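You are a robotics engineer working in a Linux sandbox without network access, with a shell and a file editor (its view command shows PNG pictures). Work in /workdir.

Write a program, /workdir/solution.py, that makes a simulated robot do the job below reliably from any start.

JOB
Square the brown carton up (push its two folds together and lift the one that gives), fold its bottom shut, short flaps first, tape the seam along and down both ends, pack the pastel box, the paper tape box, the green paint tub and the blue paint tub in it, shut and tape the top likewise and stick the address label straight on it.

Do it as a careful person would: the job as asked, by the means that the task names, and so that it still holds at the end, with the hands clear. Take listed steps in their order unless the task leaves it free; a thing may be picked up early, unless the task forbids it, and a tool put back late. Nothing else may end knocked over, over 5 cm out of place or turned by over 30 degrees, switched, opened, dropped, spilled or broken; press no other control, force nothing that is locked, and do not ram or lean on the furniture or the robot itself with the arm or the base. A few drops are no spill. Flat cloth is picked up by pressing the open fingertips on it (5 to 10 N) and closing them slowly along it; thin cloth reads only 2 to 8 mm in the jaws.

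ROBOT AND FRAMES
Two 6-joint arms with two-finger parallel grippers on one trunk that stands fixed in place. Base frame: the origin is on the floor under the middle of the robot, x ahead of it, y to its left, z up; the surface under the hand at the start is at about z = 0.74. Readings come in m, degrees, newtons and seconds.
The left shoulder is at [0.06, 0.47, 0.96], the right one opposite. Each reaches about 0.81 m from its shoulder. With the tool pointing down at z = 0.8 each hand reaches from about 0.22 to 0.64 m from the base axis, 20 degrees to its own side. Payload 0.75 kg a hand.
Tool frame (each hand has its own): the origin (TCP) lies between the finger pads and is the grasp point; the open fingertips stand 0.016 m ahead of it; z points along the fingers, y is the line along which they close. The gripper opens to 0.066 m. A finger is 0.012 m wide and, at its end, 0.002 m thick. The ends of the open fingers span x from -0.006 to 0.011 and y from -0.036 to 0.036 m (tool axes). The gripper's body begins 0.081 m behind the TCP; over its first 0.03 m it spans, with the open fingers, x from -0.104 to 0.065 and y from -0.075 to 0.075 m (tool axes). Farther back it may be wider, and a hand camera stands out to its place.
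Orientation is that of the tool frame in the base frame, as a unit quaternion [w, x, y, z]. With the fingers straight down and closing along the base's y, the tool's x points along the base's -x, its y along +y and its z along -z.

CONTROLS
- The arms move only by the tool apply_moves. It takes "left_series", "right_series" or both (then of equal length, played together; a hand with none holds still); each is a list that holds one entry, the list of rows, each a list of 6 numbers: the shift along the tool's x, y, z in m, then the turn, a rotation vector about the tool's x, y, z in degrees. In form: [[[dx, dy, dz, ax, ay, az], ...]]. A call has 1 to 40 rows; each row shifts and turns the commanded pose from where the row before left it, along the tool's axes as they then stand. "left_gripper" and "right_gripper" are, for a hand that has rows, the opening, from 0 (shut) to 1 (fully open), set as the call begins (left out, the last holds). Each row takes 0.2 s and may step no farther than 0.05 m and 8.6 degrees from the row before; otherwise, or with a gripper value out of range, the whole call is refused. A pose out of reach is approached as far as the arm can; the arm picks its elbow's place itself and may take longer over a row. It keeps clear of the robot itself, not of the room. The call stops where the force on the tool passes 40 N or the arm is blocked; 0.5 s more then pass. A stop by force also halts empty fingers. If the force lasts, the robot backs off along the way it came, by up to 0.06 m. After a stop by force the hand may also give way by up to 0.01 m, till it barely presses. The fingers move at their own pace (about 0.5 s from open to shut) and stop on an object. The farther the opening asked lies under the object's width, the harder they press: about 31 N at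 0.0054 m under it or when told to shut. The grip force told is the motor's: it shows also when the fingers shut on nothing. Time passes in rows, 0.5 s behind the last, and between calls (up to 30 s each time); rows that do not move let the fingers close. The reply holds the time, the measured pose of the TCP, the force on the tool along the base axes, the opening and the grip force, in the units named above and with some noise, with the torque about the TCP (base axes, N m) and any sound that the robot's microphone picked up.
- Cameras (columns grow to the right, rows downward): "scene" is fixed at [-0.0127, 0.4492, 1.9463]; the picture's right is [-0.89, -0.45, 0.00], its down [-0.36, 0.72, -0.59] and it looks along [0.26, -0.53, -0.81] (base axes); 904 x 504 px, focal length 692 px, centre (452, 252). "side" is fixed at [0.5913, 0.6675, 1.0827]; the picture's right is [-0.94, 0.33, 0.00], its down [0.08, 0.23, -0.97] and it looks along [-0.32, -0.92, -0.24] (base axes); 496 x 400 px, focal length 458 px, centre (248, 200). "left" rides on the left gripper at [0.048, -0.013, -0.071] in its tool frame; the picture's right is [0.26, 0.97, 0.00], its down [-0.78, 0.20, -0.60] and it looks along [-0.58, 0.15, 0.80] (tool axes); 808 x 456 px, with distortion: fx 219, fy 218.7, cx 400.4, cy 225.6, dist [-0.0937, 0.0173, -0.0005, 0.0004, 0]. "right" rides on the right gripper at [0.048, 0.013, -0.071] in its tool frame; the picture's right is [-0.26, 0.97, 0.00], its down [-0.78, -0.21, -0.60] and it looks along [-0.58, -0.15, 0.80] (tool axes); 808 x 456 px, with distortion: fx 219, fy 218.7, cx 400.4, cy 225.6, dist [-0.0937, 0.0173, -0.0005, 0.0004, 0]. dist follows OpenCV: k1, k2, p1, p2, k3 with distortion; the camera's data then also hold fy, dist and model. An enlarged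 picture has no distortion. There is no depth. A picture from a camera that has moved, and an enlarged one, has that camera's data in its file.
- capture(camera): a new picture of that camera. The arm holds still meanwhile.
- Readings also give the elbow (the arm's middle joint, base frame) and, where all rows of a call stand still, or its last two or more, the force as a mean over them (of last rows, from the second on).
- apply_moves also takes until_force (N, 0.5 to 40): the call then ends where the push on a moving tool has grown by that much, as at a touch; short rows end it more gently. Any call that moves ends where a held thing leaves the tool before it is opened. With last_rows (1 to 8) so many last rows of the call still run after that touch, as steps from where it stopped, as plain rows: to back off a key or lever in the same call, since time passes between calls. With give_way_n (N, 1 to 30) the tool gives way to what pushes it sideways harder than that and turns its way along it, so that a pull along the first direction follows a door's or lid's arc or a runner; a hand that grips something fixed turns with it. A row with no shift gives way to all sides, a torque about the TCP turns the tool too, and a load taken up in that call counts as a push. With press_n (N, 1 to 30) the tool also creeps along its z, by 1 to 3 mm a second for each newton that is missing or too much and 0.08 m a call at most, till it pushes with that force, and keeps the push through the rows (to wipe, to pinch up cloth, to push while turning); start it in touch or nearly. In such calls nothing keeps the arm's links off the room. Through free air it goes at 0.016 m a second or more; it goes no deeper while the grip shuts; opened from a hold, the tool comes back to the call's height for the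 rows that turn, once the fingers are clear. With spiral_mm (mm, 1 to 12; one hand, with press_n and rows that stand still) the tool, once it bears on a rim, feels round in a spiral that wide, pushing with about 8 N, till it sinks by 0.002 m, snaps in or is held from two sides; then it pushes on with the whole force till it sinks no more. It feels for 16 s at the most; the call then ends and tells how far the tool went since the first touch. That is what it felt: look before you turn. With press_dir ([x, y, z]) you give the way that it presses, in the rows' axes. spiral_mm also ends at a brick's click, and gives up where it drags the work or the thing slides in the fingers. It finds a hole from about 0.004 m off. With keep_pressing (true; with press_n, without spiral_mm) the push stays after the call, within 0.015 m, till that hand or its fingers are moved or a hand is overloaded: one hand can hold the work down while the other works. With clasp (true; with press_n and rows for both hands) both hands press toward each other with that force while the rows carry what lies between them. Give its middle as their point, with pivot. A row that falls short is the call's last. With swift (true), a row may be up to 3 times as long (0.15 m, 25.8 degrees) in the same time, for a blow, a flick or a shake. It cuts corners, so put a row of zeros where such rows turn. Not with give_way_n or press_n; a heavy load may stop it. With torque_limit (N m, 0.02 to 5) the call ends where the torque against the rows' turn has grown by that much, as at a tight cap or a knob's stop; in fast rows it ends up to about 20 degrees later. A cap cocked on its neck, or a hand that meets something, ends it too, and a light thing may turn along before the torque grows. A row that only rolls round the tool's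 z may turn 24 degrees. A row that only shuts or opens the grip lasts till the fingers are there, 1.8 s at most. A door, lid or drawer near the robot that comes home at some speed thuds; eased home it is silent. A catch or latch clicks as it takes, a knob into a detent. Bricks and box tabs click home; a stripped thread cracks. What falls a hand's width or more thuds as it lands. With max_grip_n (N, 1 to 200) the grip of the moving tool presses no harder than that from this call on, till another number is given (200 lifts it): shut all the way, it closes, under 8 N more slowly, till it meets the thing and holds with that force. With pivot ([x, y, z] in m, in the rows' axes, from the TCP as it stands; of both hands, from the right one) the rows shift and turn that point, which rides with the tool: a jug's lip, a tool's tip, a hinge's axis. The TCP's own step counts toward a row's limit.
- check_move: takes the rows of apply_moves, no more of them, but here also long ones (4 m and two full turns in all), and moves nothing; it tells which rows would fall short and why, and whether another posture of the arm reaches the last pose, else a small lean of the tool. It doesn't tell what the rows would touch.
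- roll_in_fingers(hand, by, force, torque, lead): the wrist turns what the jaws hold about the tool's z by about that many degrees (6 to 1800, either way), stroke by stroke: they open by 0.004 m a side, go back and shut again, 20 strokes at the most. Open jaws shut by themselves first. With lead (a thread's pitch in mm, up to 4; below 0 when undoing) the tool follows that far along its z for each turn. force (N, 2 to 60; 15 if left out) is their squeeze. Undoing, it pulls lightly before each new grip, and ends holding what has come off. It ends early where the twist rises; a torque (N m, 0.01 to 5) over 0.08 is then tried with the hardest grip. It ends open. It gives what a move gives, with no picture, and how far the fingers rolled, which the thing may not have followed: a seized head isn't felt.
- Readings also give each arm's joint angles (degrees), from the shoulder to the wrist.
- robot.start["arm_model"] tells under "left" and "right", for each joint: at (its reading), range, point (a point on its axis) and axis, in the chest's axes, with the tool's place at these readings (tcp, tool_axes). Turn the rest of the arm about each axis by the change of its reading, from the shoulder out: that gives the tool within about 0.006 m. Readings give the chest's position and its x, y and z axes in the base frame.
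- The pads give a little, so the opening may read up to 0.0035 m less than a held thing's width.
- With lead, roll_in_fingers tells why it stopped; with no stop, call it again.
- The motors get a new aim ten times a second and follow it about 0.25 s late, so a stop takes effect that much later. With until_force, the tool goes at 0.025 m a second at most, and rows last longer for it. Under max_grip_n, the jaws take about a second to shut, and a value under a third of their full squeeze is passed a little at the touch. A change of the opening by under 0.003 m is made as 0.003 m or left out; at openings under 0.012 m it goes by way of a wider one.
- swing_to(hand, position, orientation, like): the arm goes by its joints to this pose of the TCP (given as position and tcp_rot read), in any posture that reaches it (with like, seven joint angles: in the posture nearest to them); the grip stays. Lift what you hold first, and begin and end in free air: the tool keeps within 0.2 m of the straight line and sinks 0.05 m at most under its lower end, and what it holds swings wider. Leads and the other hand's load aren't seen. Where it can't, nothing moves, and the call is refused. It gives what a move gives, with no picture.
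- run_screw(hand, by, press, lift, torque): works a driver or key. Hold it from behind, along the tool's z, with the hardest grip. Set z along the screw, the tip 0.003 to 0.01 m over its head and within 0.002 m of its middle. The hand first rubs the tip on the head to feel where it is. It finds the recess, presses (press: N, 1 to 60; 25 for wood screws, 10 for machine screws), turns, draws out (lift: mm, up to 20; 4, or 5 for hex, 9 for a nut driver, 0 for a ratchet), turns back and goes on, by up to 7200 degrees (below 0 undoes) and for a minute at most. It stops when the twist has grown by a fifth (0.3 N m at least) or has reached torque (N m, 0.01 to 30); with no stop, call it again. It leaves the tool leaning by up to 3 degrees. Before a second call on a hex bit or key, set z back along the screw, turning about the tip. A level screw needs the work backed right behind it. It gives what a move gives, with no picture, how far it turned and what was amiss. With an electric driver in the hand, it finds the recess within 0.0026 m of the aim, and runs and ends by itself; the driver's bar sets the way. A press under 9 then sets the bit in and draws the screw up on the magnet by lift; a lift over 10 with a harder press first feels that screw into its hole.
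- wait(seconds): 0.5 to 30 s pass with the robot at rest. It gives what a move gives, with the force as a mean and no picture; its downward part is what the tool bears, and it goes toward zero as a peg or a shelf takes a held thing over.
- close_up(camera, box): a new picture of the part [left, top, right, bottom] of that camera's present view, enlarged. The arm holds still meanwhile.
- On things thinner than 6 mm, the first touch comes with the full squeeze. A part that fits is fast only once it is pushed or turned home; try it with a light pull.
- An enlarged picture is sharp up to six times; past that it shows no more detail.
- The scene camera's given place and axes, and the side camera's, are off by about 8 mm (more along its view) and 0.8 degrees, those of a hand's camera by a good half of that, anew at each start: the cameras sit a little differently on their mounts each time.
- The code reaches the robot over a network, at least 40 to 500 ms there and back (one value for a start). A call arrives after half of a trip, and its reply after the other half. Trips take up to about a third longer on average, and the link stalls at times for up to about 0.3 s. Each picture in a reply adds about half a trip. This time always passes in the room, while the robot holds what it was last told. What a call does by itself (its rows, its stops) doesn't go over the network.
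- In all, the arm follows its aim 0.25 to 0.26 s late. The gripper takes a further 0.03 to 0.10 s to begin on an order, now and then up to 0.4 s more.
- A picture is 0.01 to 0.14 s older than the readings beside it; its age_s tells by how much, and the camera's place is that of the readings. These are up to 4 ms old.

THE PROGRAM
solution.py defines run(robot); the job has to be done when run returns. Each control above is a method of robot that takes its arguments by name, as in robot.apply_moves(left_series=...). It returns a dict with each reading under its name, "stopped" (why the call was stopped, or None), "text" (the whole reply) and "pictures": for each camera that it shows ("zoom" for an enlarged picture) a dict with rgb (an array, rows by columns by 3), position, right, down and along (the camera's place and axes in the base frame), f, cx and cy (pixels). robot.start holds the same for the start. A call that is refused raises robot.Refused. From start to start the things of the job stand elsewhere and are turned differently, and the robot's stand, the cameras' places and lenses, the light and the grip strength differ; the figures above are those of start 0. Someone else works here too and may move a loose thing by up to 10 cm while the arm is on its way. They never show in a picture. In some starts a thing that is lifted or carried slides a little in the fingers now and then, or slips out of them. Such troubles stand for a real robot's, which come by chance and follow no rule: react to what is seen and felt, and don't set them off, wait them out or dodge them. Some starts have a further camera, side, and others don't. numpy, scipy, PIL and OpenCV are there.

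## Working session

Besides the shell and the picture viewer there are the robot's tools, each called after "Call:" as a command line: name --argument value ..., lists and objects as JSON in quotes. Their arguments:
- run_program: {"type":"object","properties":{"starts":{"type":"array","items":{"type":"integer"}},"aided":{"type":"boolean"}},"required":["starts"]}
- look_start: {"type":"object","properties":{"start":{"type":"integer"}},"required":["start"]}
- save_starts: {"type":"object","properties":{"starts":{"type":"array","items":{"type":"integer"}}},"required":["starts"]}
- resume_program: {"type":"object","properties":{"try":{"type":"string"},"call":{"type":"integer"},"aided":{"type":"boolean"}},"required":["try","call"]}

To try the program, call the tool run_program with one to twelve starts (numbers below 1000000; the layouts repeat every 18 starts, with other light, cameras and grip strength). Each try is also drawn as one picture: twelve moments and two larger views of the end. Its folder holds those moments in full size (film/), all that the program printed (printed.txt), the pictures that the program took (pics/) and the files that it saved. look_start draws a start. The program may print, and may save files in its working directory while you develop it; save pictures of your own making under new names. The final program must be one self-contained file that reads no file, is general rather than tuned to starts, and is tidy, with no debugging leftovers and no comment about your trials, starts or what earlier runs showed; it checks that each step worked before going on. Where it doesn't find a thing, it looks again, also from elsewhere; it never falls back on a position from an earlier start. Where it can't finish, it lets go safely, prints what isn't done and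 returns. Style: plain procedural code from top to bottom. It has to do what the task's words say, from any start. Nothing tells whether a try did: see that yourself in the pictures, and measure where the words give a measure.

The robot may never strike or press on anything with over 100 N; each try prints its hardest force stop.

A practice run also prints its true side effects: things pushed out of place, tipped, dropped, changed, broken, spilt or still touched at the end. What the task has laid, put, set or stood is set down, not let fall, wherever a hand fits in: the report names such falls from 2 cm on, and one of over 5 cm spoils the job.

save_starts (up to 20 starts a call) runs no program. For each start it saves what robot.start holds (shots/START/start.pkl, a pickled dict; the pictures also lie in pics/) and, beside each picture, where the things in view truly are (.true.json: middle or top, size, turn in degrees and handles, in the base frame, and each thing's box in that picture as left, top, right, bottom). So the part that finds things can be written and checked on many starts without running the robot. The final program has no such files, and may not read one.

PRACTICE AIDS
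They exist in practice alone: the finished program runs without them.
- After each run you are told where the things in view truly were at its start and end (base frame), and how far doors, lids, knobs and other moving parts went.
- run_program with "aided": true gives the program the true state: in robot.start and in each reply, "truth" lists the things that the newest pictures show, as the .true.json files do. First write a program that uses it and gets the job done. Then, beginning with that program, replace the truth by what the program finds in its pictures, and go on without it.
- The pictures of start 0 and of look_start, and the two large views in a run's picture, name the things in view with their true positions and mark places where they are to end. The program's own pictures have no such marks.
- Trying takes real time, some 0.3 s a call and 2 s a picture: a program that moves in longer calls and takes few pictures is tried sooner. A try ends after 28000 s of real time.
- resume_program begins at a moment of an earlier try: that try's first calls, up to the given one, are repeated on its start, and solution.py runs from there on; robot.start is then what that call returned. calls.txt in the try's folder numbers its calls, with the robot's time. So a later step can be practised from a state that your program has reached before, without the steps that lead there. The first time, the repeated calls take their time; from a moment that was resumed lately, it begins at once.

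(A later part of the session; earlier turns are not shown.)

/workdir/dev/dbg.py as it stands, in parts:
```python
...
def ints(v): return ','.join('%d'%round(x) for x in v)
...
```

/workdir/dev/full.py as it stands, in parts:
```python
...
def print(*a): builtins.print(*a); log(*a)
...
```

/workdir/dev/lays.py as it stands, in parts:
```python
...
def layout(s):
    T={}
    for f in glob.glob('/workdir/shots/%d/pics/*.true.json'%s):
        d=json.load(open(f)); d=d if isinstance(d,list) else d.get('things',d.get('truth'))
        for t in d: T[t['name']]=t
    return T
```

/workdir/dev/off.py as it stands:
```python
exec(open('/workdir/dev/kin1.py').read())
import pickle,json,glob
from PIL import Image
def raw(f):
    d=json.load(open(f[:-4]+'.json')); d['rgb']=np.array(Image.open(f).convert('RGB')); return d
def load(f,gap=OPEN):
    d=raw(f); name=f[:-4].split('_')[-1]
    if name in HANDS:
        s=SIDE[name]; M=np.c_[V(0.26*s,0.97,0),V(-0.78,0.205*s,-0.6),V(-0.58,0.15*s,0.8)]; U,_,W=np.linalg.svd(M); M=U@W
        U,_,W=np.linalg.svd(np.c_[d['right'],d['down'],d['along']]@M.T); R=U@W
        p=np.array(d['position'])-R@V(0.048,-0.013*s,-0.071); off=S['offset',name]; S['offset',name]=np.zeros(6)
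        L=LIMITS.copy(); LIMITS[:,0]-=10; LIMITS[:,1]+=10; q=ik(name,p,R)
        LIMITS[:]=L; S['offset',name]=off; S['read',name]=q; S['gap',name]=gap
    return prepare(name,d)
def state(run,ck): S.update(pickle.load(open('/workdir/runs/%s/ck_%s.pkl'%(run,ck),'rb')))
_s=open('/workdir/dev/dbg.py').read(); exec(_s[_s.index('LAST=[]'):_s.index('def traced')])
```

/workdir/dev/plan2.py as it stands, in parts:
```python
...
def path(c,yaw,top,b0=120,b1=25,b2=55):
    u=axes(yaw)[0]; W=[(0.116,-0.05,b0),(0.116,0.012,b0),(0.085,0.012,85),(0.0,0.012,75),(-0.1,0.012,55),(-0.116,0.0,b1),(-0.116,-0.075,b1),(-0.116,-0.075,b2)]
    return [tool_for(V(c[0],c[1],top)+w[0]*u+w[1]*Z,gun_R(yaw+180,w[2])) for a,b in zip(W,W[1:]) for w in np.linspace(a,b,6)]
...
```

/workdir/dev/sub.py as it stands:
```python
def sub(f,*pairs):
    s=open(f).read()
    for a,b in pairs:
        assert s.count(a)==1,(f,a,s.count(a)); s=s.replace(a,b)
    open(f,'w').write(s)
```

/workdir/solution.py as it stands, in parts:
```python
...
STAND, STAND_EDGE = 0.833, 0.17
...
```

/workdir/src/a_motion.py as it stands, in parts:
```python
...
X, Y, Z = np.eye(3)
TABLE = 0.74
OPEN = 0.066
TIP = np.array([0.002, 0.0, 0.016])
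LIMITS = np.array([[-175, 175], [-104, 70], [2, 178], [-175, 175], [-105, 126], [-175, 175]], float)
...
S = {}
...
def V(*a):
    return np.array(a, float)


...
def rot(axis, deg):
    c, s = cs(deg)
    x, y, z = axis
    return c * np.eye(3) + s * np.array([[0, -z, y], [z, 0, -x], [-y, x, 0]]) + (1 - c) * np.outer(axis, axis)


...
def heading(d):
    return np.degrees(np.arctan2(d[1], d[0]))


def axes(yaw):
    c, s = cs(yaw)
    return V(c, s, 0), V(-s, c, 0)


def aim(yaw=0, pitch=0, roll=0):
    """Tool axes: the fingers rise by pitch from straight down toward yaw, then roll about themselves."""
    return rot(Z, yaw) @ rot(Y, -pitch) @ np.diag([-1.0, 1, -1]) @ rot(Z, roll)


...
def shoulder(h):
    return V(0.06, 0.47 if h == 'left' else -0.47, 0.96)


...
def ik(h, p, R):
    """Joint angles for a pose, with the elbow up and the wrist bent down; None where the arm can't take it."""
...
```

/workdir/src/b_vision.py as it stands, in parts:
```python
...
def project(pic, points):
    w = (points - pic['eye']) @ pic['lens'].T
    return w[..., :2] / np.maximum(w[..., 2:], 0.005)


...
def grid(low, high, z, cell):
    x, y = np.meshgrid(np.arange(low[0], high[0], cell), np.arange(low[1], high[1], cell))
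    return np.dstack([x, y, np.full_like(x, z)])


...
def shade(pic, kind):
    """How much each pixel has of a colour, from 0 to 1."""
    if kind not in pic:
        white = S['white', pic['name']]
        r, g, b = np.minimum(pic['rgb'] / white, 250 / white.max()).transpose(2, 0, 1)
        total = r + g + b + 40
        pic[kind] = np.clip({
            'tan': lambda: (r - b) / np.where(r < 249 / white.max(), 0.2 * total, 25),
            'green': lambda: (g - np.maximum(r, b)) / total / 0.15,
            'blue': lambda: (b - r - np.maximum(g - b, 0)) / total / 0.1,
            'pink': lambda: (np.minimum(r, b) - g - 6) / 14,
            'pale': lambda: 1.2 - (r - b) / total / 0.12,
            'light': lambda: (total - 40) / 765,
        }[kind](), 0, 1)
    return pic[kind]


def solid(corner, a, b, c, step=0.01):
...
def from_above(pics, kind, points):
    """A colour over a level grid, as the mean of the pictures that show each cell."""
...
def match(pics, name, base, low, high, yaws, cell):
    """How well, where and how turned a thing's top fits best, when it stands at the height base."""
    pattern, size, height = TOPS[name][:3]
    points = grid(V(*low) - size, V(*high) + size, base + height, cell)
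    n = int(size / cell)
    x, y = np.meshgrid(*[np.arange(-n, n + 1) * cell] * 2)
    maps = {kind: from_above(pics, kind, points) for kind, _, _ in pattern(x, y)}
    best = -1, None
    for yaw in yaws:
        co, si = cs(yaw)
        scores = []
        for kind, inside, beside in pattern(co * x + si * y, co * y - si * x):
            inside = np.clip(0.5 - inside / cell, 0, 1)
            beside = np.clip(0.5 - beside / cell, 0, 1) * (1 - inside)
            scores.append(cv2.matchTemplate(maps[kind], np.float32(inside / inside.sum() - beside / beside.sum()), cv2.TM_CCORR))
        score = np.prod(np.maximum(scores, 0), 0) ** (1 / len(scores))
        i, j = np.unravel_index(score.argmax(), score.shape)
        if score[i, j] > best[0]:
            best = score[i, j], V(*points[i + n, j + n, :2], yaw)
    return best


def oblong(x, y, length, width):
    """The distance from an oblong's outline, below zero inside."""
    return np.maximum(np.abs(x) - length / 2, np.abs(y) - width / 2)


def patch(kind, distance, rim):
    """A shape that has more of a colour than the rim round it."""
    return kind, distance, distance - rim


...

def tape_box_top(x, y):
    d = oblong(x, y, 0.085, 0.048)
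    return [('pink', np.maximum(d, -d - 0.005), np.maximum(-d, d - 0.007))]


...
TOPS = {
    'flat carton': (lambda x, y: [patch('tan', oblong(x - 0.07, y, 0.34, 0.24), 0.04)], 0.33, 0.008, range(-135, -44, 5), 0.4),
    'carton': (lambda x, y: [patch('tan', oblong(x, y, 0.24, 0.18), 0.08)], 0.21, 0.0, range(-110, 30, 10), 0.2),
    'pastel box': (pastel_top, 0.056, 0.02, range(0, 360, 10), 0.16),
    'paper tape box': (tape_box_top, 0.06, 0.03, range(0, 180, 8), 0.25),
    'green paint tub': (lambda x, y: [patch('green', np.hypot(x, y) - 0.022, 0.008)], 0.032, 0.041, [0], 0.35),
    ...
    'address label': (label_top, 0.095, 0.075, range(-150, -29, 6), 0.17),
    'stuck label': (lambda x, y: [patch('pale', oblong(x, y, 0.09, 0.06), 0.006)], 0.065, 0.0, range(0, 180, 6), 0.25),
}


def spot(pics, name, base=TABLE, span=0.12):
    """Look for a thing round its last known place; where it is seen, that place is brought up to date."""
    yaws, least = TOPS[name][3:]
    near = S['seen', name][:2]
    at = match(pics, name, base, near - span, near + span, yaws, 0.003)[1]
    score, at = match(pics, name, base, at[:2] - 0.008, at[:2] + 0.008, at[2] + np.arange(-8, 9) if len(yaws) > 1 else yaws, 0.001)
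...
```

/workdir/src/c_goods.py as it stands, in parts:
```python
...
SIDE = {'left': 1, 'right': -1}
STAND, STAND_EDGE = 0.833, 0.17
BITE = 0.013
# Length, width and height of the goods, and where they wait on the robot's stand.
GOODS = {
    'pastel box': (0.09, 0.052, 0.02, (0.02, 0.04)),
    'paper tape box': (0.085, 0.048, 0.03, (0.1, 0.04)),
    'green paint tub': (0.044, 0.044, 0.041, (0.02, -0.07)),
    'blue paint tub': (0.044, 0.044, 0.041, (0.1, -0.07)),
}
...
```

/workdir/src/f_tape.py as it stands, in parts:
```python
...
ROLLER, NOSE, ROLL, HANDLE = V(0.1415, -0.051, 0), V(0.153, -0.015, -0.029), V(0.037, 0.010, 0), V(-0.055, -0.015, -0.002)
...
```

```bash
cd /workdir; ls runs/086_start20/pics | tail -60 | tr '\n' ' '; grep -n "match\|!!" runs/086_start20/log.txt | tail -50; cat dev/z.sh dev/last.sh dev/lays.py dev/kin1.py
```

```text
445_left.json 445_left.png 447_left.json 447_left.png 450_right.json 450_right.png 453_right.json 453_right.png 456_right.json 456_right.png 458_scene.json 458_scene.png 460_left.json 460_left.png 462_left.json 462_left.png 464_left.json 464_left.png 466_left.json 466_left.png 469_right.json 469_right.png 472_right.json 472_right.png 475_right.json 475_right.png 477_scene.json 477_scene.png 479_left.json 479_left.png 481_left.json 481_left.png 483_left.json 483_left.png 485_left.json 485_left.png 488_right.json 488_right.png 490_scene.json 490_scene.png 492_left.json 492_left.png 494_left.json 494_left.png 496_left.json 496_left.png 498_left.json 498_left.png 501_right.json 501_right.png 503_scene.json 503_scene.png 505_left.json 505_left.png 507_left.json 507_left.png 509_left.json 509_left.png 511_left.json 511_left.png 4:  39   match tape gun 0.44 446,-518,5 err -1,2,-2
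5:  41   match tape gun 0.67 448,-516,9 err 1,4,2
6:  48   match green paint tub 0.52 318,92,0 err -4,4,0
7:  48   match blue paint tub 0.49 495,206,0 err -6,4,0
8:  99   match pastel box 0.21 479,35,353 err -4,4,0
42: 233   match tape gun 0.68 448,-516,9 err 1,4,2
68: 350   match paper tape box 0.22 101,35,90 err -3,-3,0
69: 350 !! find ['right', 'paper tape box', 0] False
71: 360   match paper tape box 0.08 170,64,176 err 66,26,86
72: 363   match paper tape box 0.27 96,33,91 err -8,-5,1
74: 382   match green paint tub 0.36 21,-77,0 err -2,-2,0
75: 385   match green paint tub 0.28 22,-80,0 err -1,-5,0
76: 386 !! grasp ['right', 'green paint tub'] False
78: 388   match green paint tub 0.16 14,-88,0 err -9,-13,0
79: 388 !! find ['right', 'green paint tub', 1] False
81: 398   match green paint tub 0.10 390,-127,0 err 367,-52,0
82: 401   match green paint tub 0.40 20,-78,0 err -3,-3,0
83: 404   match green paint tub 0.26 22,-80,0 err -1,-5,0
84: 405 !! grasp ['right', 'green paint tub'] False
86: 407   match green paint tub 0.25 22,-90,0 err -1,-15,0
87: 407 !! find ['right', 'green paint tub', 3] False
89: 417   match green paint tub 0.07 387,-130,0 err 364,-55,0
90: 420   match green paint tub 0.48 21,-78,0 err -2,-3,0
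91: 423   match green paint tub 0.26 20,-86,0 err -3,-11,0
92: 424 !! grasp ['right', 'green paint tub'] False
94: 426   match green paint tub 0.16 10,-83,0 err -13,-8,0
95: 426 !! find ['right', 'green paint tub', 5] False
97: 436   match green paint tub 0.05 390,-130,0 err 367,-55,0
98: 439   match green paint tub 0.25 21,-77,0 err -2,-2,0
99: 439 !! find ['right', 'green paint tub', 6] False
101: 449   match green paint tub 0.07 384,-130,0 err 361,-55,0
102: 452   match green paint tub 0.14 13,-88,0 err -10,-13,0
103: 452 !! find ['right', 'green paint tub', 7] False
105: 462   match green paint tub 0.10 390,-124,0 err 367,-49,0
#!/bin/bash
# z.sh n cols [pattern] : montage of the last n pictures of the last run, cells 400 px wide
R=$(/workdir/dev/last.sh); python3 - "$1" "$2" $(ls $R/pics/*${3:-zoom}*.png | grep -v /000_) <<'P'
import sys
from PIL import Image, ImageDraw
n,cols=int(sys.argv[1]),int(sys.argv[2]); fs=sys.argv[3:][-n:]; W,H=400,290
M=Image.new('RGB',(W*cols,H*((len(fs)+cols-1)//cols)))
for k,f in enumerate(fs):
    im=Image.open(f).convert('RGB'); im.thumbnail((W,H),Image.LANCZOS); d=ImageDraw.Draw(im); d.rectangle([0,0,60,11],fill='black'); d.text((2,0),f.split('/')[-1][:-4],fill='yellow'); M.paste(im,(k%cols*W,k//cols*H))
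M.save('/workdir/pics/a.png')
P
#!/bin/bash
ls -d /workdir/runs/* | sort -V | tail -${1:-1} | head -1
import json,glob
def layout(s):
    T={}
    for f in glob.glob('/workdir/shots/%d/pics/*.true.json'%s):
        d=json.load(open(f)); d=d if isinstance(d,list) else d.get('things',d.get('truth'))
        for t in d: T[t['name']]=t
    return T
import glob
for _f in sorted(glob.glob('/workdir/src/*.py')): exec(compile(open(_f).read(),_f,'exec'))
for _h in HANDS: S['offset',_h],S['trim',_h],S['load',_h],S['mount',_h]=np.zeros(6),np.zeros(6),0.0,np.zeros(6)
for _h in HANDS: S['push',_h]=np.zeros(3)
np.set_printoptions(suppress=True,linewidth=200)
def ints(v): return 'None' if v is None else ','.join('%d'%round(x) for x in v)
```

```bash
cd /workdir; cat > dev/t27.py <<'E'
exec(open('/workdir/dev/off.py').read())
state('086_start20',8)
print(S['white','right'],S['white','left'],S['white','scene'])
ims=[]
for n in (351,364,383,386,389,402,408,427,440,453):
    f='runs/086_start20/pics/%d_right.png'%n
    import os
    if not os.path.exists(f): print('no',n); continue
    p=load(f)
    g=grid((-0.04,-0.13),(0.16,0.11),STAND+0.041,0.001)
    im=cv2.remap(p['rgb'],np.float32(project(p,g)),None,cv2.INTER_LINEAR)
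    ims.append(np.uint8(np.clip(im,0,255)))
    print(n,'green',ints(im[55,63]),'blue',ints(im[55,143]),'tape',ints(im[168,143]),'stand',ints(im[110,100]))
Image.fromarray(np.vstack([np.hstack(ims[:5]),np.hstack((ims[5:]+ims)[:5])])).save('pics/a.png')
E
python3 dev/t27.py
```

```text
[0.92632264 1.0054414  1.0682205 ] [1.0293055  0.98753405 0.9833385 ] [0.96923465 1.0032682  1.0276147 ]
351 green 204,255,180 blue 170,252,255 tape 169,160,166 stand 159,160,165
no 364
no 383
no 386
no 389
no 402
no 408
no 427
no 440
453 green 182,253,169 blue 221,254,254 tape 106,115,127 stand 99,110,120
```

```bash
cd /workdir; cat > dev/t27.py <<'E'
exec(open('/workdir/dev/off.py').read())
state('086_start20',8)
ims=[]
for f in sorted(glob.glob('runs/086_start20/pics/*_right.png')):
    n=int(f.split('/')[-1][:3])
    if n<326: continue
    p=load(f)
    g=grid((-0.04,-0.13),(0.16,0.11),STAND+0.041,0.001)
    im=cv2.remap(p['rgb'],np.float32(project(p,g)),None,cv2.INTER_LINEAR)
    ims.append(np.uint8(np.clip(im,0,255)))
    print(n,'green',ints(im[55,63]),'blue',ints(im[55,143]),'tape',ints(im[168,143]),'stand',ints(im[110,100]))
Image.fromarray(np.vstack([np.hstack(ims[:7]),np.hstack((ims[7:]+ims)[:7])])).save('pics/a.png')
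E
python3 dev/t27.py
```

```text
328 green 197,254,176 blue 168,254,255 tape 254,254,254 stand 72,69,80
351 green 204,255,180 blue 170,252,255 tape 169,160,166 stand 159,160,165
371 green 209,254,188 blue 186,254,254 tape 254,248,254 stand 251,251,251
376 green 0,0,0 blue 0,0,0 tape 255,255,254 stand 103,112,124
379 green 0,0,0 blue 0,0,0 tape 254,254,254 stand 122,131,139
398 green 0,0,0 blue 0,0,0 tape 254,254,255 stand 79,86,94
411 green 0,0,0 blue 0,0,0 tape 254,254,254 stand 0,0,0
414 green 0,0,0 blue 0,0,0 tape 246,253,254 stand 62,68,70
431 green 171,255,161 blue 187,254,255 tape 102,110,123 stand 108,121,134
434 green 179,254,167 blue 220,255,255 tape 103,113,123 stand 100,108,120
437 green 202,254,194 blue 199,251,251 tape 101,110,123 stand 103,115,128
450 green 170,254,163 blue 198,251,253 tape 109,120,131 stand 118,130,142
453 green 182,253,169 blue 221,254,254 tape 106,115,127 stand 99,110,120
456 green 183,255,172 blue 168,248,252 tape 94,102,114 stand 94,103,115
469 green 158,251,148 blue 188,245,253 tape 106,115,126 stand 110,121,133
472 green 183,254,171 blue 220,254,254 tape 103,112,123 stand 102,110,124
475 green 209,252,207 blue 225,254,255 tape 125,135,146 stand 127,139,149
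488 green 178,253,168 blue 194,252,252 tape 107,118,133 stand 117,127,143
501 green 210,255,204 blue 209,254,255 tape 102,111,125 stand 110,122,135
```

View /workdir/pics/a.png

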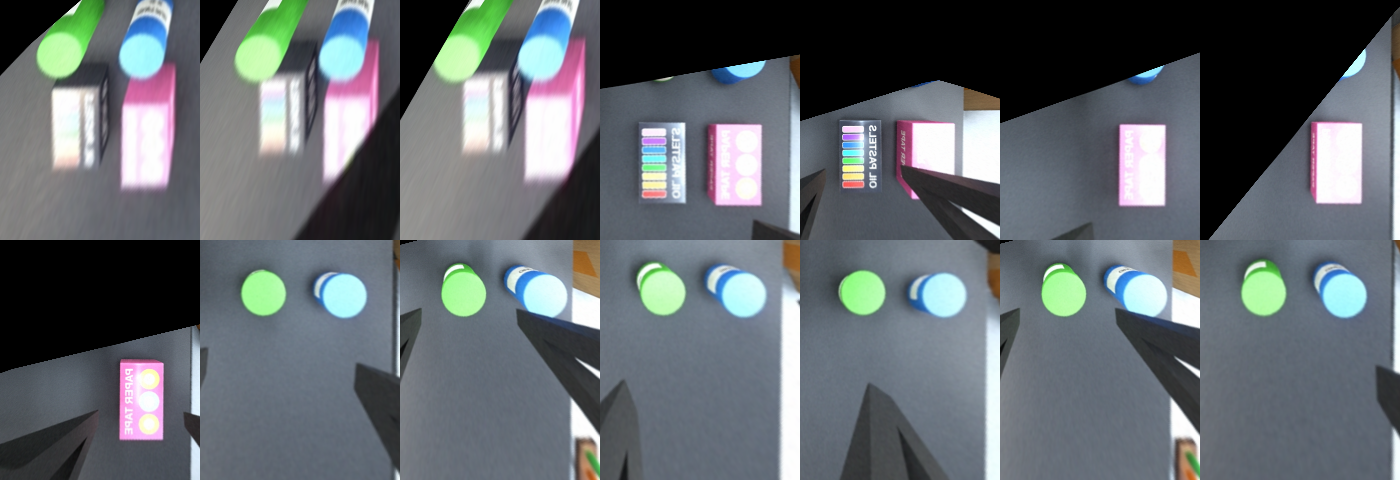

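```bash
cd /workdir; ls runs | tail -12; cat > dev/t27.py <<'E'
exec(open('/workdir/dev/off.py').read())
ims=[]
for run,ck,lo in (('084_start7',8,0),('083_start7',8,355)):
  state(run,ck); print(S['white','right'])
  for f in sorted(glob.glob('runs/%s/pics/*_right.png'%run)):
    n=int(f.split('/')[-1][:3])
    if n<lo: continue
    p=load(f)
    if p['eye'][0]>0.22 or p['eye'][1]<-0.2: continue
    g=grid((-0.04,-0.13),(0.16,0.11),STAND+0.041,0.001)
    im=cv2.remap(p['rgb'],np.float32(project(p,g)),None,cv2.INTER_LINEAR)
    ims.append(np.uint8(np.clip(im,0,255)))
    print(run,n,'green',ints(im[55,63]),'blue',ints(im[55,143]),'tape',ints(im[168,143]),'stand',ints(im[110,100]))
Image.fromarray(np.vstack([np.hstack(ims[:7]),np.hstack((ims[7:]+ims+ims)[:7])])).save('pics/a.png')
E
python3 dev/t27.py | head -30
```

```text
079_start11
080_start11
081_start11
082_start11
083_start7
083_start8
084_start7
085_start7
086_start20
086_start21
086_start31
086_start32
[1.0088725  0.99443114 0.9967122 ]
084_start7 362 green 0,0,0 blue 118,188,230 tape 0,0,0 stand 0,0,0
084_start7 409 green 0,0,0 blue 0,0,0 tape 249,208,231 stand 117,117,123
084_start7 412 green 0,0,0 blue 0,0,0 tape 254,251,246 stand 129,127,130
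084_start7 429 green 0,0,0 blue 0,0,0 tape 237,226,217 stand 71,70,73
084_start7 433 green 0,0,0 blue 0,0,0 tape 254,248,245 stand 72,70,72
084_start7 453 green 167,235,137 blue 185,222,226 tape 98,98,103 stand 111,110,116
084_start7 456 green 186,247,153 blue 223,244,235 tape 110,108,112 stand 107,106,111
084_start7 473 green 96,95,99 blue 164,219,232 tape 105,105,110 stand 97,95,100
084_start7 476 green 116,113,115 blue 132,192,215 tape 95,93,97 stand 102,96,97
084_start7 618 green 0,0,0 blue 0,0,0 tape 0,0,0 stand 0,0,0
[1.0088725  0.99443114 0.9967122 ]
083_start7 411 green 0,0,0 blue 0,0,0 tape 242,192,221 stand 106,105,111
083_start7 414 green 0,0,0 blue 0,0,0 tape 254,241,239 stand 117,116,118
083_start7 430 green 0,0,0 blue 0,0,0 tape 241,230,222 stand 71,70,72
083_start7 433 green 0,0,0 blue 164,219,237 tape 253,215,238 stand 89,88,92
083_start7 435 green 42,68,33 blue 151,209,226 tape 245,208,226 stand 82,81,84
083_start7 437 green 0,0,0 blue 0,0,0 tape 255,255,251 stand 90,88,92
083_start7 439 green 0,0,0 blue 129,192,221 tape 239,201,219 stand 73,71,74
083_start7 441 green 178,237,145 blue 202,234,233 tape 254,241,238 stand 134,131,136
```

View /workdir/pics/a.png

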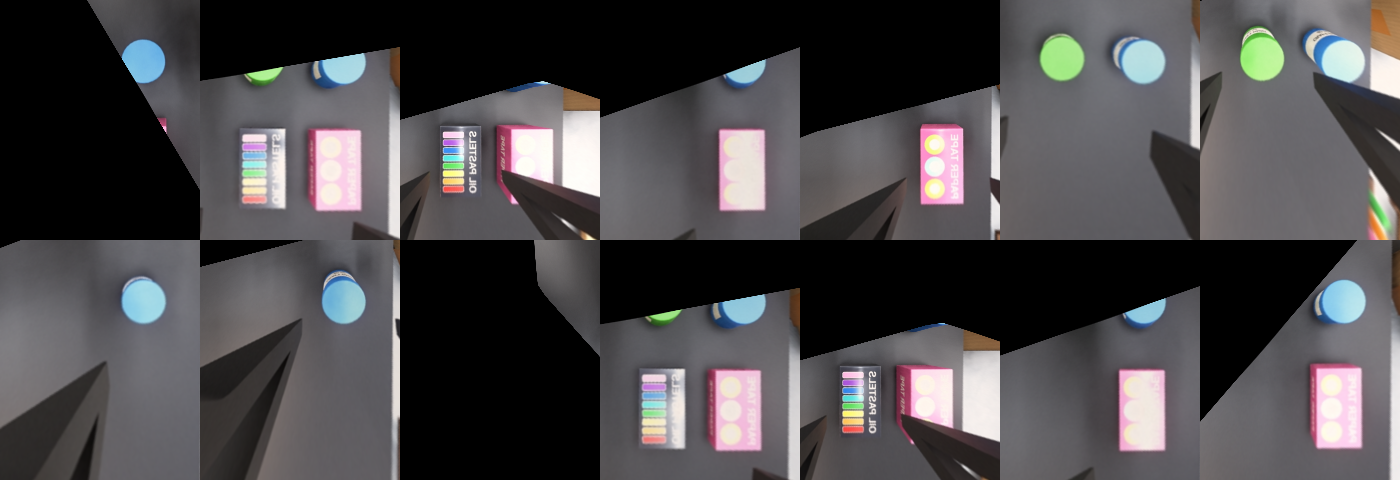

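```bash
cd /workdir; cat > /tmp/e.py <<'E'
exec(open('/workdir/dev/sub.py').read())
sub('src/a_motion.py',("TABLE = 0.74\n","TABLE, STAND, STAND_EDGE = 0.74, 0.833, 0.17\n"))
sub('src/c_goods.py',("STAND, STAND_EDGE = 0.833, 0.17\n",""))
sub('src/b_vision.py',
("""            'light': lambda: (total - 40) / 765,
""","""            'light': lambda: (total - 40) / 765,
            'bright': lambda: (total - 430) / 170,
            'bright green': lambda: np.minimum((total - 430) / 170, (np.minimum(g - b, 2 * (g - r) + 20) - 10) / 20),
            'bright blue': lambda: np.minimum((total - 430) / 170, (np.minimum(b - g, b - r) + 30) / 15),
"""),
("""    pattern, size, height = TOPS[name][:3]
""","""    pattern, size, height = TOPS[name][:3]
    patterns = [pattern] + ([GLARING[name]] if base == STAND and name in GLARING else [])
"""),
("""    maps = {kind: from_above(pics, kind, points) for kind, _, _ in pattern(x, y)}
    best = -1, None
    for yaw in yaws:
""","""    maps = {kind: from_above(pics, kind, points) for pattern in patterns for kind, _, _ in pattern(x, y)}
    best = -1, None
    for pattern, yaw in product(patterns, yaws):
"""),
("""        score = np.prod(np.maximum(scores, 0), 0) ** (1 / len(scores))
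""","""        score = np.prod(np.maximum(scores, 0), 0) ** (1 / len(scores))
        score *= (points[n:-n, n:-n, 0] < STAND_EDGE - 0.01) | (base != STAND)
"""),
("""range(0, 180, 6), 0.25),
}
""","""range(0, 180, 6), 0.25),
}
# On the dark stand the cameras may overexpose a top, so that little is left of its colour.
GLARING = {
    'paper tape box': lambda x, y: [patch('bright', oblong(x, y, 0.085, 0.048), 0.008)],
    'green paint tub': lambda x, y: [patch('bright green', np.hypot(x, y) - 0.022, 0.008)],
    'blue paint tub': lambda x, y: [patch('bright blue', np.hypot(x, y) - 0.022, 0.008)],
}
"""))
E
python3 /tmp/e.py; cat > dev/t27.py <<'E'
exec(open('/workdir/dev/off.py').read())
def score(pics,name,base,near,span):
    yaws=TOPS[name][3]; at=match(pics,name,base,near-span,near+span,yaws,0.003)[1]
    return match(pics,name,base,at[:2]-0.008,at[:2]+0.008,at[2]+np.arange(-8,9) if len(yaws)>1 else yaws,0.001)
for run,ck,lo in (('086_start20',8,326),('084_start7',8,0),('083_start7',8,355)):
  state(run,ck)
  for f in sorted(glob.glob('runs/%s/pics/*_right.png'%run)):
    n=int(f.split('/')[-1][:3])
    if n<lo: continue
    p=load(f)
    if p['eye'][0]>0.22 or p['eye'][1]<-0.2: continue
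    o=[]
    for name in GOODS:
        s,at=score([p],name,STAND,V(*GOODS[name][3]),0.12); o.append('%s %.2f %-12s'%(name[:5],s,ints(at*V(1000,1000,1))))
    print(run[4:],n,' | '.join(o))
E
python3 dev/t27.py
```

```text
start20 376 paste 0.43 22,37,267    | paper 0.71 103,36,90    | green 0.16 17,42,0      | blue  0.40 99,13,0     
start20 379 paste 0.46 21,37,264    | paper 0.42 121,20,12    | green 0.10 20,39,0      | blue  0.45 92,13,0     
start20 398 paste 0.00 62,107,302   | paper 0.73 103,37,91    | green 0.00 93,-74,0     | blue  0.40 102,13,0    
start20 411 paste 0.00 -13,126,309  | paper 0.61 102,36,90    | green 0.00 137,-59,0    | blue  0.39 98,55,0     
start20 414 paste 0.01 62,-11,192   | paper 0.73 103,37,91    | green 0.06 99,49,0      | blue  0.35 103,12,0    
start20 431 paste 0.08 24,-44,55    | paper 0.35 97,-85,47    | green 0.72 23,-77,0     | blue  0.65 105,-74,0   
start20 434 paste 0.08 57,-57,340   | paper 0.38 136,-74,17   | green 0.70 24,-76,0     | blue  0.41 106,-77,0   
start20 437 paste 0.07 -6,-83,147   | paper 0.36 104,-74,17   | green 0.68 23,-78,0     | blue  0.59 104,-75,0   
start20 450 paste 0.08 -1,-65,117   | paper 0.33 117,-77,167  | green 0.67 23,-78,0     | blue  0.56 104,-75,0   
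start20 453 paste 0.08 58,-56,340   | paper 0.38 136,-75,17   | green 0.71 24,-76,0     | blue  0.40 106,-78,0   
start20 456 paste 0.10 40,-83,-6    | paper 0.38 104,-76,54   | green 0.69 23,-77,0     | blue  0.66 104,-75,0   
start20 469 paste 0.08 1,-60,110    | paper 0.36 116,-66,48   | green 0.63 23,-77,0     | blue  0.62 105,-75,0   
start20 472 paste 0.07 58,-57,339   | paper 0.37 22,-76,62    | green 0.71 23,-76,0     | blue  0.40 106,-78,0   
start20 475 paste 0.13 63,-65,11    | paper 0.33 10,-78,9     | green 0.59 24,-78,0     | blue  0.38 104,-76,0   
start20 488 paste 0.08 24,-43,55    | paper 0.36 115,-72,4    | green 0.72 23,-77,0     | blue  0.62 105,-74,0   
start20 501 paste 0.08 41,-47,61    | paper 0.36 12,-81,29    | green 0.63 23,-77,0     | blue  0.55 104,-75,0   
start7 362 paste 0.00 122,-37,242  | paper 0.26 96,-88,61    | green 0.00 109,-200,0   | blue  0.59 103,-69,0   
start7 409 paste 0.38 22,44,268    | paper 0.72 103,43,90    | green 0.18 23,-59,0     | blue  0.48 104,-67,0   
start7 412 paste 0.50 22,44,267    | paper 0.39 118,29,17    | green 0.07 4,40,0       | blue  0.49 92,20,0     
start7 429 paste 0.00 45,-36,37    | paper 0.74 103,42,90    | green 0.00 89,53,0      | blue  0.36 109,21,0    
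start7 433 paste 0.03 79,29,99     | paper 0.74 103,42,90    | green 0.06 93,2,0       | blue  0.36 105,46,0    
start7 453 paste 0.08 34,-40,31    | paper 0.33 97,-77,47    | green 0.61 22,-72,0     | blue  0.66 103,-68,0   
start7 456 paste 0.08 53,-46,348   | paper 0.39 135,-60,30   | green 0.66 22,-72,0     | blue  0.48 103,-70,0   
start7 473 paste 0.00 61,-6,282    | paper 0.32 101,-70,47   | green 0.00 149,50,0     | blue  0.69 103,-69,0   
start7 476 paste 0.00 85,-70,109   | paper 0.31 105,-73,88   | green 0.00 149,-77,0    | blue  0.58 104,-68,0   
start7 618 paste 0.00 135,-76,58   | paper 0.02 159,-16,20   | green 0.00 140,-190,0   | blue  0.05 153,-37,0   
start7 411 paste 0.35 22,44,269    | paper 0.73 103,43,90    | green 0.15 22,-61,0     | blue  0.44 104,-67,0   
start7 414 paste 0.50 22,44,267    | paper 0.44 103,40,89    | green 0.06 13,27,0      | blue  0.47 92,21,0     
start7 430 paste 0.00 53,-29,344   | paper 0.74 103,43,90    | green 0.00 41,-49,0     | blue  0.37 104,34,0    
start7 433 paste 0.01 96,-65,328   | paper 0.72 103,42,90    | green 0.05 89,4,0       | blue  0.70 104,-69,0   
start7 435 paste 0.10 17,-47,100   | paper 0.72 103,42,90    | green 0.39 30,-61,0     | blue  0.71 103,-69,0   
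start7 437 paste 0.00 118,-34,265  | paper 0.71 103,42,90    | green 0.00 73,22,0      | blue  0.39 102,15,0    
start7 439 paste 0.01 103,-71,279  | paper 0.73 103,43,90    | green 0.00 91,5,0       | blue  0.66 103,-68,0   
start7 441 paste 0.10 22,-50,100   | paper 0.50 102,43,90    | green 0.38 24,-72,0     | blue  0.67 104,-69,0   
```

```bash
cd /workdir; cat > /tmp/e.py <<'E'
exec(open('/workdir/dev/sub.py').read())
sub('src/b_vision.py',
("""def tape_box_top(x, y):
    d = oblong(x, y, 0.085, 0.048)
    return [('pink', np""","""def tape_box_top(x, y, kind='pink'):
    d = oblong(x, y, 0.085, 0.048)
    return [(kind, np"""),
("""[patch('bright', oblong(x, y, 0.085, 0.048), 0.008)],""","""tape_box_top(x, y, 'bright'),"""))
E
python3 /tmp/e.py; python3 dev/t27.py | cut -c1-13,39-62 | column -c 170
```

```text
bash: column: command not found
```

```bash
cd /workdir; python3 dev/t27.py | awk -F'|' '{split($1,a," "); printf "%s %s%s;", a[1],a[2],$2; if(NR%4==0) print ""}'
```

```text
start20 376 paper 0.70 103,36,90    ;start20 379 paper 0.36 124,21,11    ;start20 398 paper 0.72 103,37,90    ;start20 411 paper 0.60 103,36,90    ;
start20 414 paper 0.73 103,37,91    ;start20 431 paper 0.20 98,-53,102   ;start20 434 paper 0.30 137,-75,16   ;start20 437 paper 0.23 127,-52,52   ;
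start20 450 paper 0.17 128,-59,40   ;start20 453 paper 0.30 137,-76,15   ;start20 456 paper 0.21 5,-62,137    ;start20 469 paper 0.18 99,-54,96    ;
start20 472 paper 0.28 136,-76,15   ;start20 475 paper 0.21 17,-57,102   ;start20 488 paper 0.21 97,-54,104   ;start20 501 paper 0.23 126,-53,53   ;
start7 362 paper 0.18 121,-84,148  ;start7 409 paper 0.69 103,43,90    ;start7 412 paper 0.34 123,30,17    ;start7 429 paper 0.70 103,42,90    ;
start7 433 paper 0.69 103,42,89    ;start7 453 paper 0.19 99,-46,96    ;start7 456 paper 0.28 136,-68,19   ;start7 473 paper 0.19 87,-53,137   ;
start7 476 paper 0.26 155,28,65    ;start7 618 paper 0.06 159,-21,26   ;start7 411 paper 0.70 103,43,90    ;start7 414 paper 0.39 103,43,89    ;
start7 430 paper 0.69 103,43,90    ;start7 433 paper 0.70 103,42,90    ;start7 435 paper 0.70 103,42,90    ;start7 437 paper 0.70 103,42,90    ;
start7 439 paper 0.69 103,43,90    ;start7 441 paper 0.48 103,42,90    ;
```

```bash
cd /workdir; cat > dev/t28.py <<'E'
exec(open('/workdir/dev/kin1.py').read())
from lays import layout
LIMITS[5]=-200,200
for s in range(18):
    t=layout(s)['blue tape gun']; x,y,yaw=t['centre'][0],t['centre'][1],t['yaw']
    o=[]
    for pitch,tilt in ((10,0),(10,4),(10,-4),(5,0),(0,0)):
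        p=V(x,y,TABLE+0.029)+rot(Z,yaw)@HANDLE; R=rot(axes(yaw)[0],tilt)@aim(yaw,pitch,180)
        q=[ik('right',p+z*Z,R) for z in (0,0.1,0.2)]
        o.append(' '.join('%4d/%2d'%(a[5],a[4]) if a is not None else '   None' for a in q[::2]))
    print(s,ints(V(x,y)*1000),'yaw %d rel %d'%(yaw,yaw-heading(p-shoulder('right'))),' | '.join(o))
E
cd dev; python3 t28.py
```

```text
Traceback (most recent call last):
  File "/workdir/dev/t28.py", line 5, in <module>
    t=layout(s)['blue tape gun']; x,y,yaw=t['centre'][0],t['centre'][1],t['yaw']
      ~~~~~~~~~^^^^^^^^^^^^^^^^^
KeyError: 'blue tape gun'
```

```bash
cd /workdir/dev; ls ../shots; sed -i "s/t=layout(s)\['blue tape gun'\];/t=[v for k,v in layout(s).items() if k.endswith('gun')][0];/" t28.py; python3 t28.py
```

```text
0
1
10
11
12
13
14
15
16
17
2
3
4
5
6
7
8
9Traceback (most recent call last):
  File "/workdir/dev/t28.py", line 5, in <module>
    t=[v for k,v in layout(s).items() if k.endswith('gun')][0]; x,y,yaw=t['centre'][0],t['centre'][1],t['yaw']
      ~~~~~~~~~~~~~~~~~~~~~~~~~~~~~~~~~~~~~~~~~~~~~~~~~~~~~^^^
IndexError: list index out of range
```

```bash
cd /workdir/dev; python3 -c "
from lays import layout
for s in range(18): print(s,[k for k in layout(s) if 'gun' in k or 'tape' in k])
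print(list(layout(0)))"; cat t21.py | head -30
```

```text
0 ['paper tape box']
1 ['paper tape box']
2 ['paper tape box']
3 ['paper tape box']
4 ['paper tape box', 'blue tape gun']
5 ['paper tape box']
6 ['paper tape box']
7 ['paper tape box', 'blue tape gun']
8 ['paper tape box']
9 ['paper tape box']
10 ['paper tape box']
11 ['paper tape box']
12 ['paper tape box']
13 ['paper tape box']
14 ['paper tape box']
15 ['paper tape box', 'blue tape gun']
16 ['paper tape box']
17 ['paper tape box']
['brown carton', 'pastel box', 'brown carton inside', 'paper tape box', 'green paint tub', 'blue paint tub', 'address label', 'brown carton back wall', 'brown carton back top flap', 'label feeder', 'green brush pen cap', 'brown carton front top flap', 'brown carton back bottom flap', 'brown carton left wall', 'brown carton left top flap', 'pillar knob']
exec(open('/workdir/dev/mock.py').read())
def lab(*a):pass
mark=log=lab
from lays import layout
LAB=[V(*layout(s)['address label']['centre'][:2],layout(s)['address label']['yaw']) for s in range(18)]
B={'kit':(V(0.4,0.37,0),0.5,0.4,0.787),'pil':(V(0.6,0.38,0),0.2,0.4,0.815),'gun':(V(0.41,-0.49,10),0.31,0.13,0.795)}
for k,l in enumerate(LAB):
    B['f%d'%k]=(l+0.038*axes(l[2])[1],0.12,0.118,0.815); B['l%d'%k]=(l,0.06,0.09,0.816)
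for a,b in [(WORK[ON_FLAPS],WORK[ON_BOTTOM])]:
    WORK[ON_FLAPS],WORK[ON_BOTTOM]=V(*a),V(*b); reset(); print(a,b)
    T=lambda f,*a,**k:trial(f.__name__,f,*a,blocks=k.get('B',B)); NG={k:v for k,v in B.items() if k!='gun'}
    T(push_folds,V(0.32,-0.13,TABLE),-90,2,0); look_round(V(0.32,-0.17,0.79),0)
    S['tube']=V(0.32,-0.13,TABLE),-90,78; T(stand_up); T(find_carton,0,0); T(fold_short); T(find_carton,0,0); T(bring_carton,0,0); T(fold_long,0); T(find_carton,0,0)
    S['seen','tape gun']=V(0.41,-0.55,10); T(take_gun,B=NG); T(find_carton,95,52,('left',)); T(lay_tape); T(lay_gun,B=NG); T(find_carton,0,0)
    T(flip); T(find_carton,0,0); T(splay); T(find_carton,0,0); rest('left')
    for n in PACKING: S['seen',n]=V(*GOODS[n][3],90); T(pack,n)
    T(find_carton,0,0); T(fold_short); T(find_carton,0,0); T(fold_long,-47); T(find_carton,0,0); T(take_gun,B=NG); T(find_carton,95,52,('left',)); T(lay_tape); T(lay_gun,B=NG); T(find_carton,0,0)
    if 1:
      for k,l in enumerate(LAB):
        find_carton(0,0); REC.clear(); S['seen','address label']=l; _d=drive
        def drive(paths,grip={},**o): _d(paths,{h:max(g,0.0004) for h,g in grip.items()})
        trial('label %d'%k,stick_label,blocks={'kit':B['kit'],'pil':B['pil'],'f':B['f%d'%k],'box':(b,0.207,0.147,0.838)}); drive=_d
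```

```bash
cd /workdir/dev; grep -h "match tape gun" ../runs/0[78]*/log.txt | awk '{print $6}' | awk -F, '{print int($1/6)*6, int($2/6)*6, int($3/4)*4}' | sort | uniq | tr '\n' ';'; echo; cat > t28.py <<'E'
exec(open('/workdir/dev/kin1.py').read())
LIMITS[5]=-200,200
for x,y,yaw in product((0.37,0.45),(-0.43,-0.5,-0.57),(-12,0,15)):
    o=[]
    for pitch,tilt,add in ((10,0,0),(10,5,0),(10,-5,0),(10,0,10),(10,-5,10),(0,0,0)):
        p=V(x,y,TABLE+0.029)+rot(Z,yaw)@HANDLE; R=rot(axes(yaw)[0],tilt)@aim(yaw+add,pitch,180)
        q=[ik('right',p+z*Z,R) for z in (0,0.1,0.2)]
        o.append(' '.join('%4d/%2d'%(a[5]%360,a[4]) if a is not None else '   None' for a in q[::2]))
    print(ints(V(x,y)*1000),'yaw %3d rel %3d'%(yaw,yaw-heading(p-shoulder('right'))),' | '.join(o))
E
python3 t28.py
```

```text
366 -606 4;372 -510 -8;372 -606 8;408 -492 8;408 -498 4;408 -498 8;414 -498 4;414 -498 8;432 -486 4;432 -492 4;438 -438 4;438 -492 4;438 -546 12;438 -546 8;444 -516 4;444 -516 8;444 -546 12;
370,-430 yaw -12 rel -20  220/12  205/62 |  191/ 9  198/60 |  236/17  210/64 |  201/11  192/61 |  221/15  198/63 |  200/25  200/71
370,-430 yaw   0 rel  -5  192/11  186/61 |  159/11  180/61 |  218/13  193/62 |  170/11  174/61 |  199/12  180/62 |  185/25  185/70
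370,-430 yaw  15 rel  12  154/12  164/61 |  133/15  158/63 |  185/10  170/60 |  136/13  152/62 |  163/11  158/60 |  167/25  167/70
370,-500 yaw -12 rel  -4  189/11  185/61 |  157/11  179/61 |  217/13  192/62 |  168/11  173/61 |  198/12  179/62 |  184/25  184/71
370,-500 yaw   0 rel  10  158/11  167/61 |  136/15  161/62 |  191/10  174/60 |  140/12  155/62 |  169/11  161/61 |  169/25  169/70
370,-500 yaw  15 rel  27  128/15  146/62 |  118/20  141/65 |  149/10  151/59 |  114/17  134/63 |  131/12  139/60 |  152/26  152/70
370,-570 yaw -12 rel  10  159/13  167/60 |  139/16  161/62 |  188/12  173/60 |  141/14  155/61 |  167/12  161/60 |  169/27  169/70
370,-570 yaw   0 rel  24  136/15  150/61 |  124/20  145/64 |  157/11  155/59 |  121/17  138/62 |  139/13  143/60 |  155/27  155/70
370,-570 yaw  15 rel  41  113/20  130/63 |  109/26  127/67 |  122/13  134/59 |  102/22  119/64 |  109/16  122/61 |  138/29  138/70
450,-430 yaw -12 rel -18  209/20  202/60 |  192/17  196/59 |  221/24  206/63 |  193/19  190/60 |  207/23  194/62 |  198/33  198/71
450,-430 yaw   0 rel  -4  187/19  185/60 |  169/19  179/60 |  203/21  190/61 |  170/19  173/60 |  187/20  178/60 |  184/34  184/71
450,-430 yaw  15 rel  13  158/20  164/60 |  145/23  159/62 |  176/19  169/59 |  143/21  152/61 |  159/19  157/59 |  166/34  166/71
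450,-500 yaw -12 rel  -6  190/19  187/60 |  172/19  182/59 |  206/21  192/61 |  173/19  175/60 |  190/20  180/61 |  186/33  186/71
450,-500 yaw   0 rel   7  167/20  170/60 |  152/22  165/61 |  185/19  176/59 |  151/20  158/60 |  168/19  164/60 |  172/34  172/71
450,-500 yaw  15 rel  24  141/22  150/61 |  132/27  146/64 |  155/18  155/59 |  128/24  138/62 |  140/20  143/60 |  155/35  155/71
450,-570 yaw -12 rel   5  171/21  173/60 |  156/22  168/61 |  188/20  179/60 |  156/21  161/60 |  172/21  167/60 |  174/35  174/72
450,-570 yaw   0 rel  18  150/22  157/61 |  139/26  152/63 |  165/20  162/59 |  136/24  145/62 |  150/21  150/60 |  161/36  161/72
450,-570 yaw  15 rel  35  128/26  138/63 |  122/31  135/67 |  137/21  141/59 |  116/28  126/64 |  124/23  130/61 |  144/37  144/72
```

```bash
cd /workdir; for r in 086_start20 086_start32 086_start21 086_start31 085_start7; do echo $r; grep -B4 "B short" runs/$r/log.txt | cut -c1-170 | grep -v MARK; done; grep -n "" runs/086_start32/calls.txt | sed -n '196,215p' | cut -c1-200
```

```text
086_start20
       B  298,-144,859 yaw -92 tilt 88 lw 91.3 | B l0 r0 f0 b0 | T l0 r0 f? b?
== 4 fold the bottom shut
 193 >> apply_moves stopped in row 2 (left hand): the held thing left the tool; the commanded pose is now the measured o
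       B short 302,-144,859 yaw -92 tilt 88 lw 90.5 | B l86 r88 f0 b0 | T l1 r1 f? b?
086_start32
== 4 fold the bottom shut
 215 >> apply_moves stopped in row 3 (left hand): the held thing left the tool; the commanded pose is now the measured o
 220 >> apply_moves stopped in row 2 (left hand): the held thing left the tool; the commanded pose is now the measured o
       B short 301,-142,859 yaw -85 tilt 88 lw 90.1 | B l95 r88 f0 b0 | T l1 r-1 f? b?
086_start21
086_start31
085_start7
== 9 fold the top shut
 454 >> apply_moves stopped in row 3 (right hand): the held thing left the tool; the commanded pose is now the measured 
 458 >> apply_moves stopped in row 1 (left hand): the held thing left the tool; the commanded pose is now the measured o
       B short 337,-136,792 yaw 155 tilt 90 lw 87.3 | B l90 r? f90 b90 | T l88 r86 f-47 b-47
196:196 535.8 s apply_moves
197:197 541.1 s apply_moves
198:198 543.0 s apply_moves
199:199 545.9 s apply_moves
200:200 550.4 s apply_moves
201:201 558.9 s apply_moves
202:202 566.0 s apply_moves
203:203 566.4 s capture
204:204 567.0 s capture
205:205 567.6 s capture
206:206 573.1 s apply_moves
207:207 576.6 s apply_moves
208:208 578.5 s apply_moves
209:209 580.2 s apply_moves
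210:210 581.9 s apply_moves
211:211 583.6 s apply_moves
212:212 589.1 s apply_moves
213:213 591.4 s apply_moves
214:214 593.7 s apply_moves
215:215 595.6 s apply_moves
```

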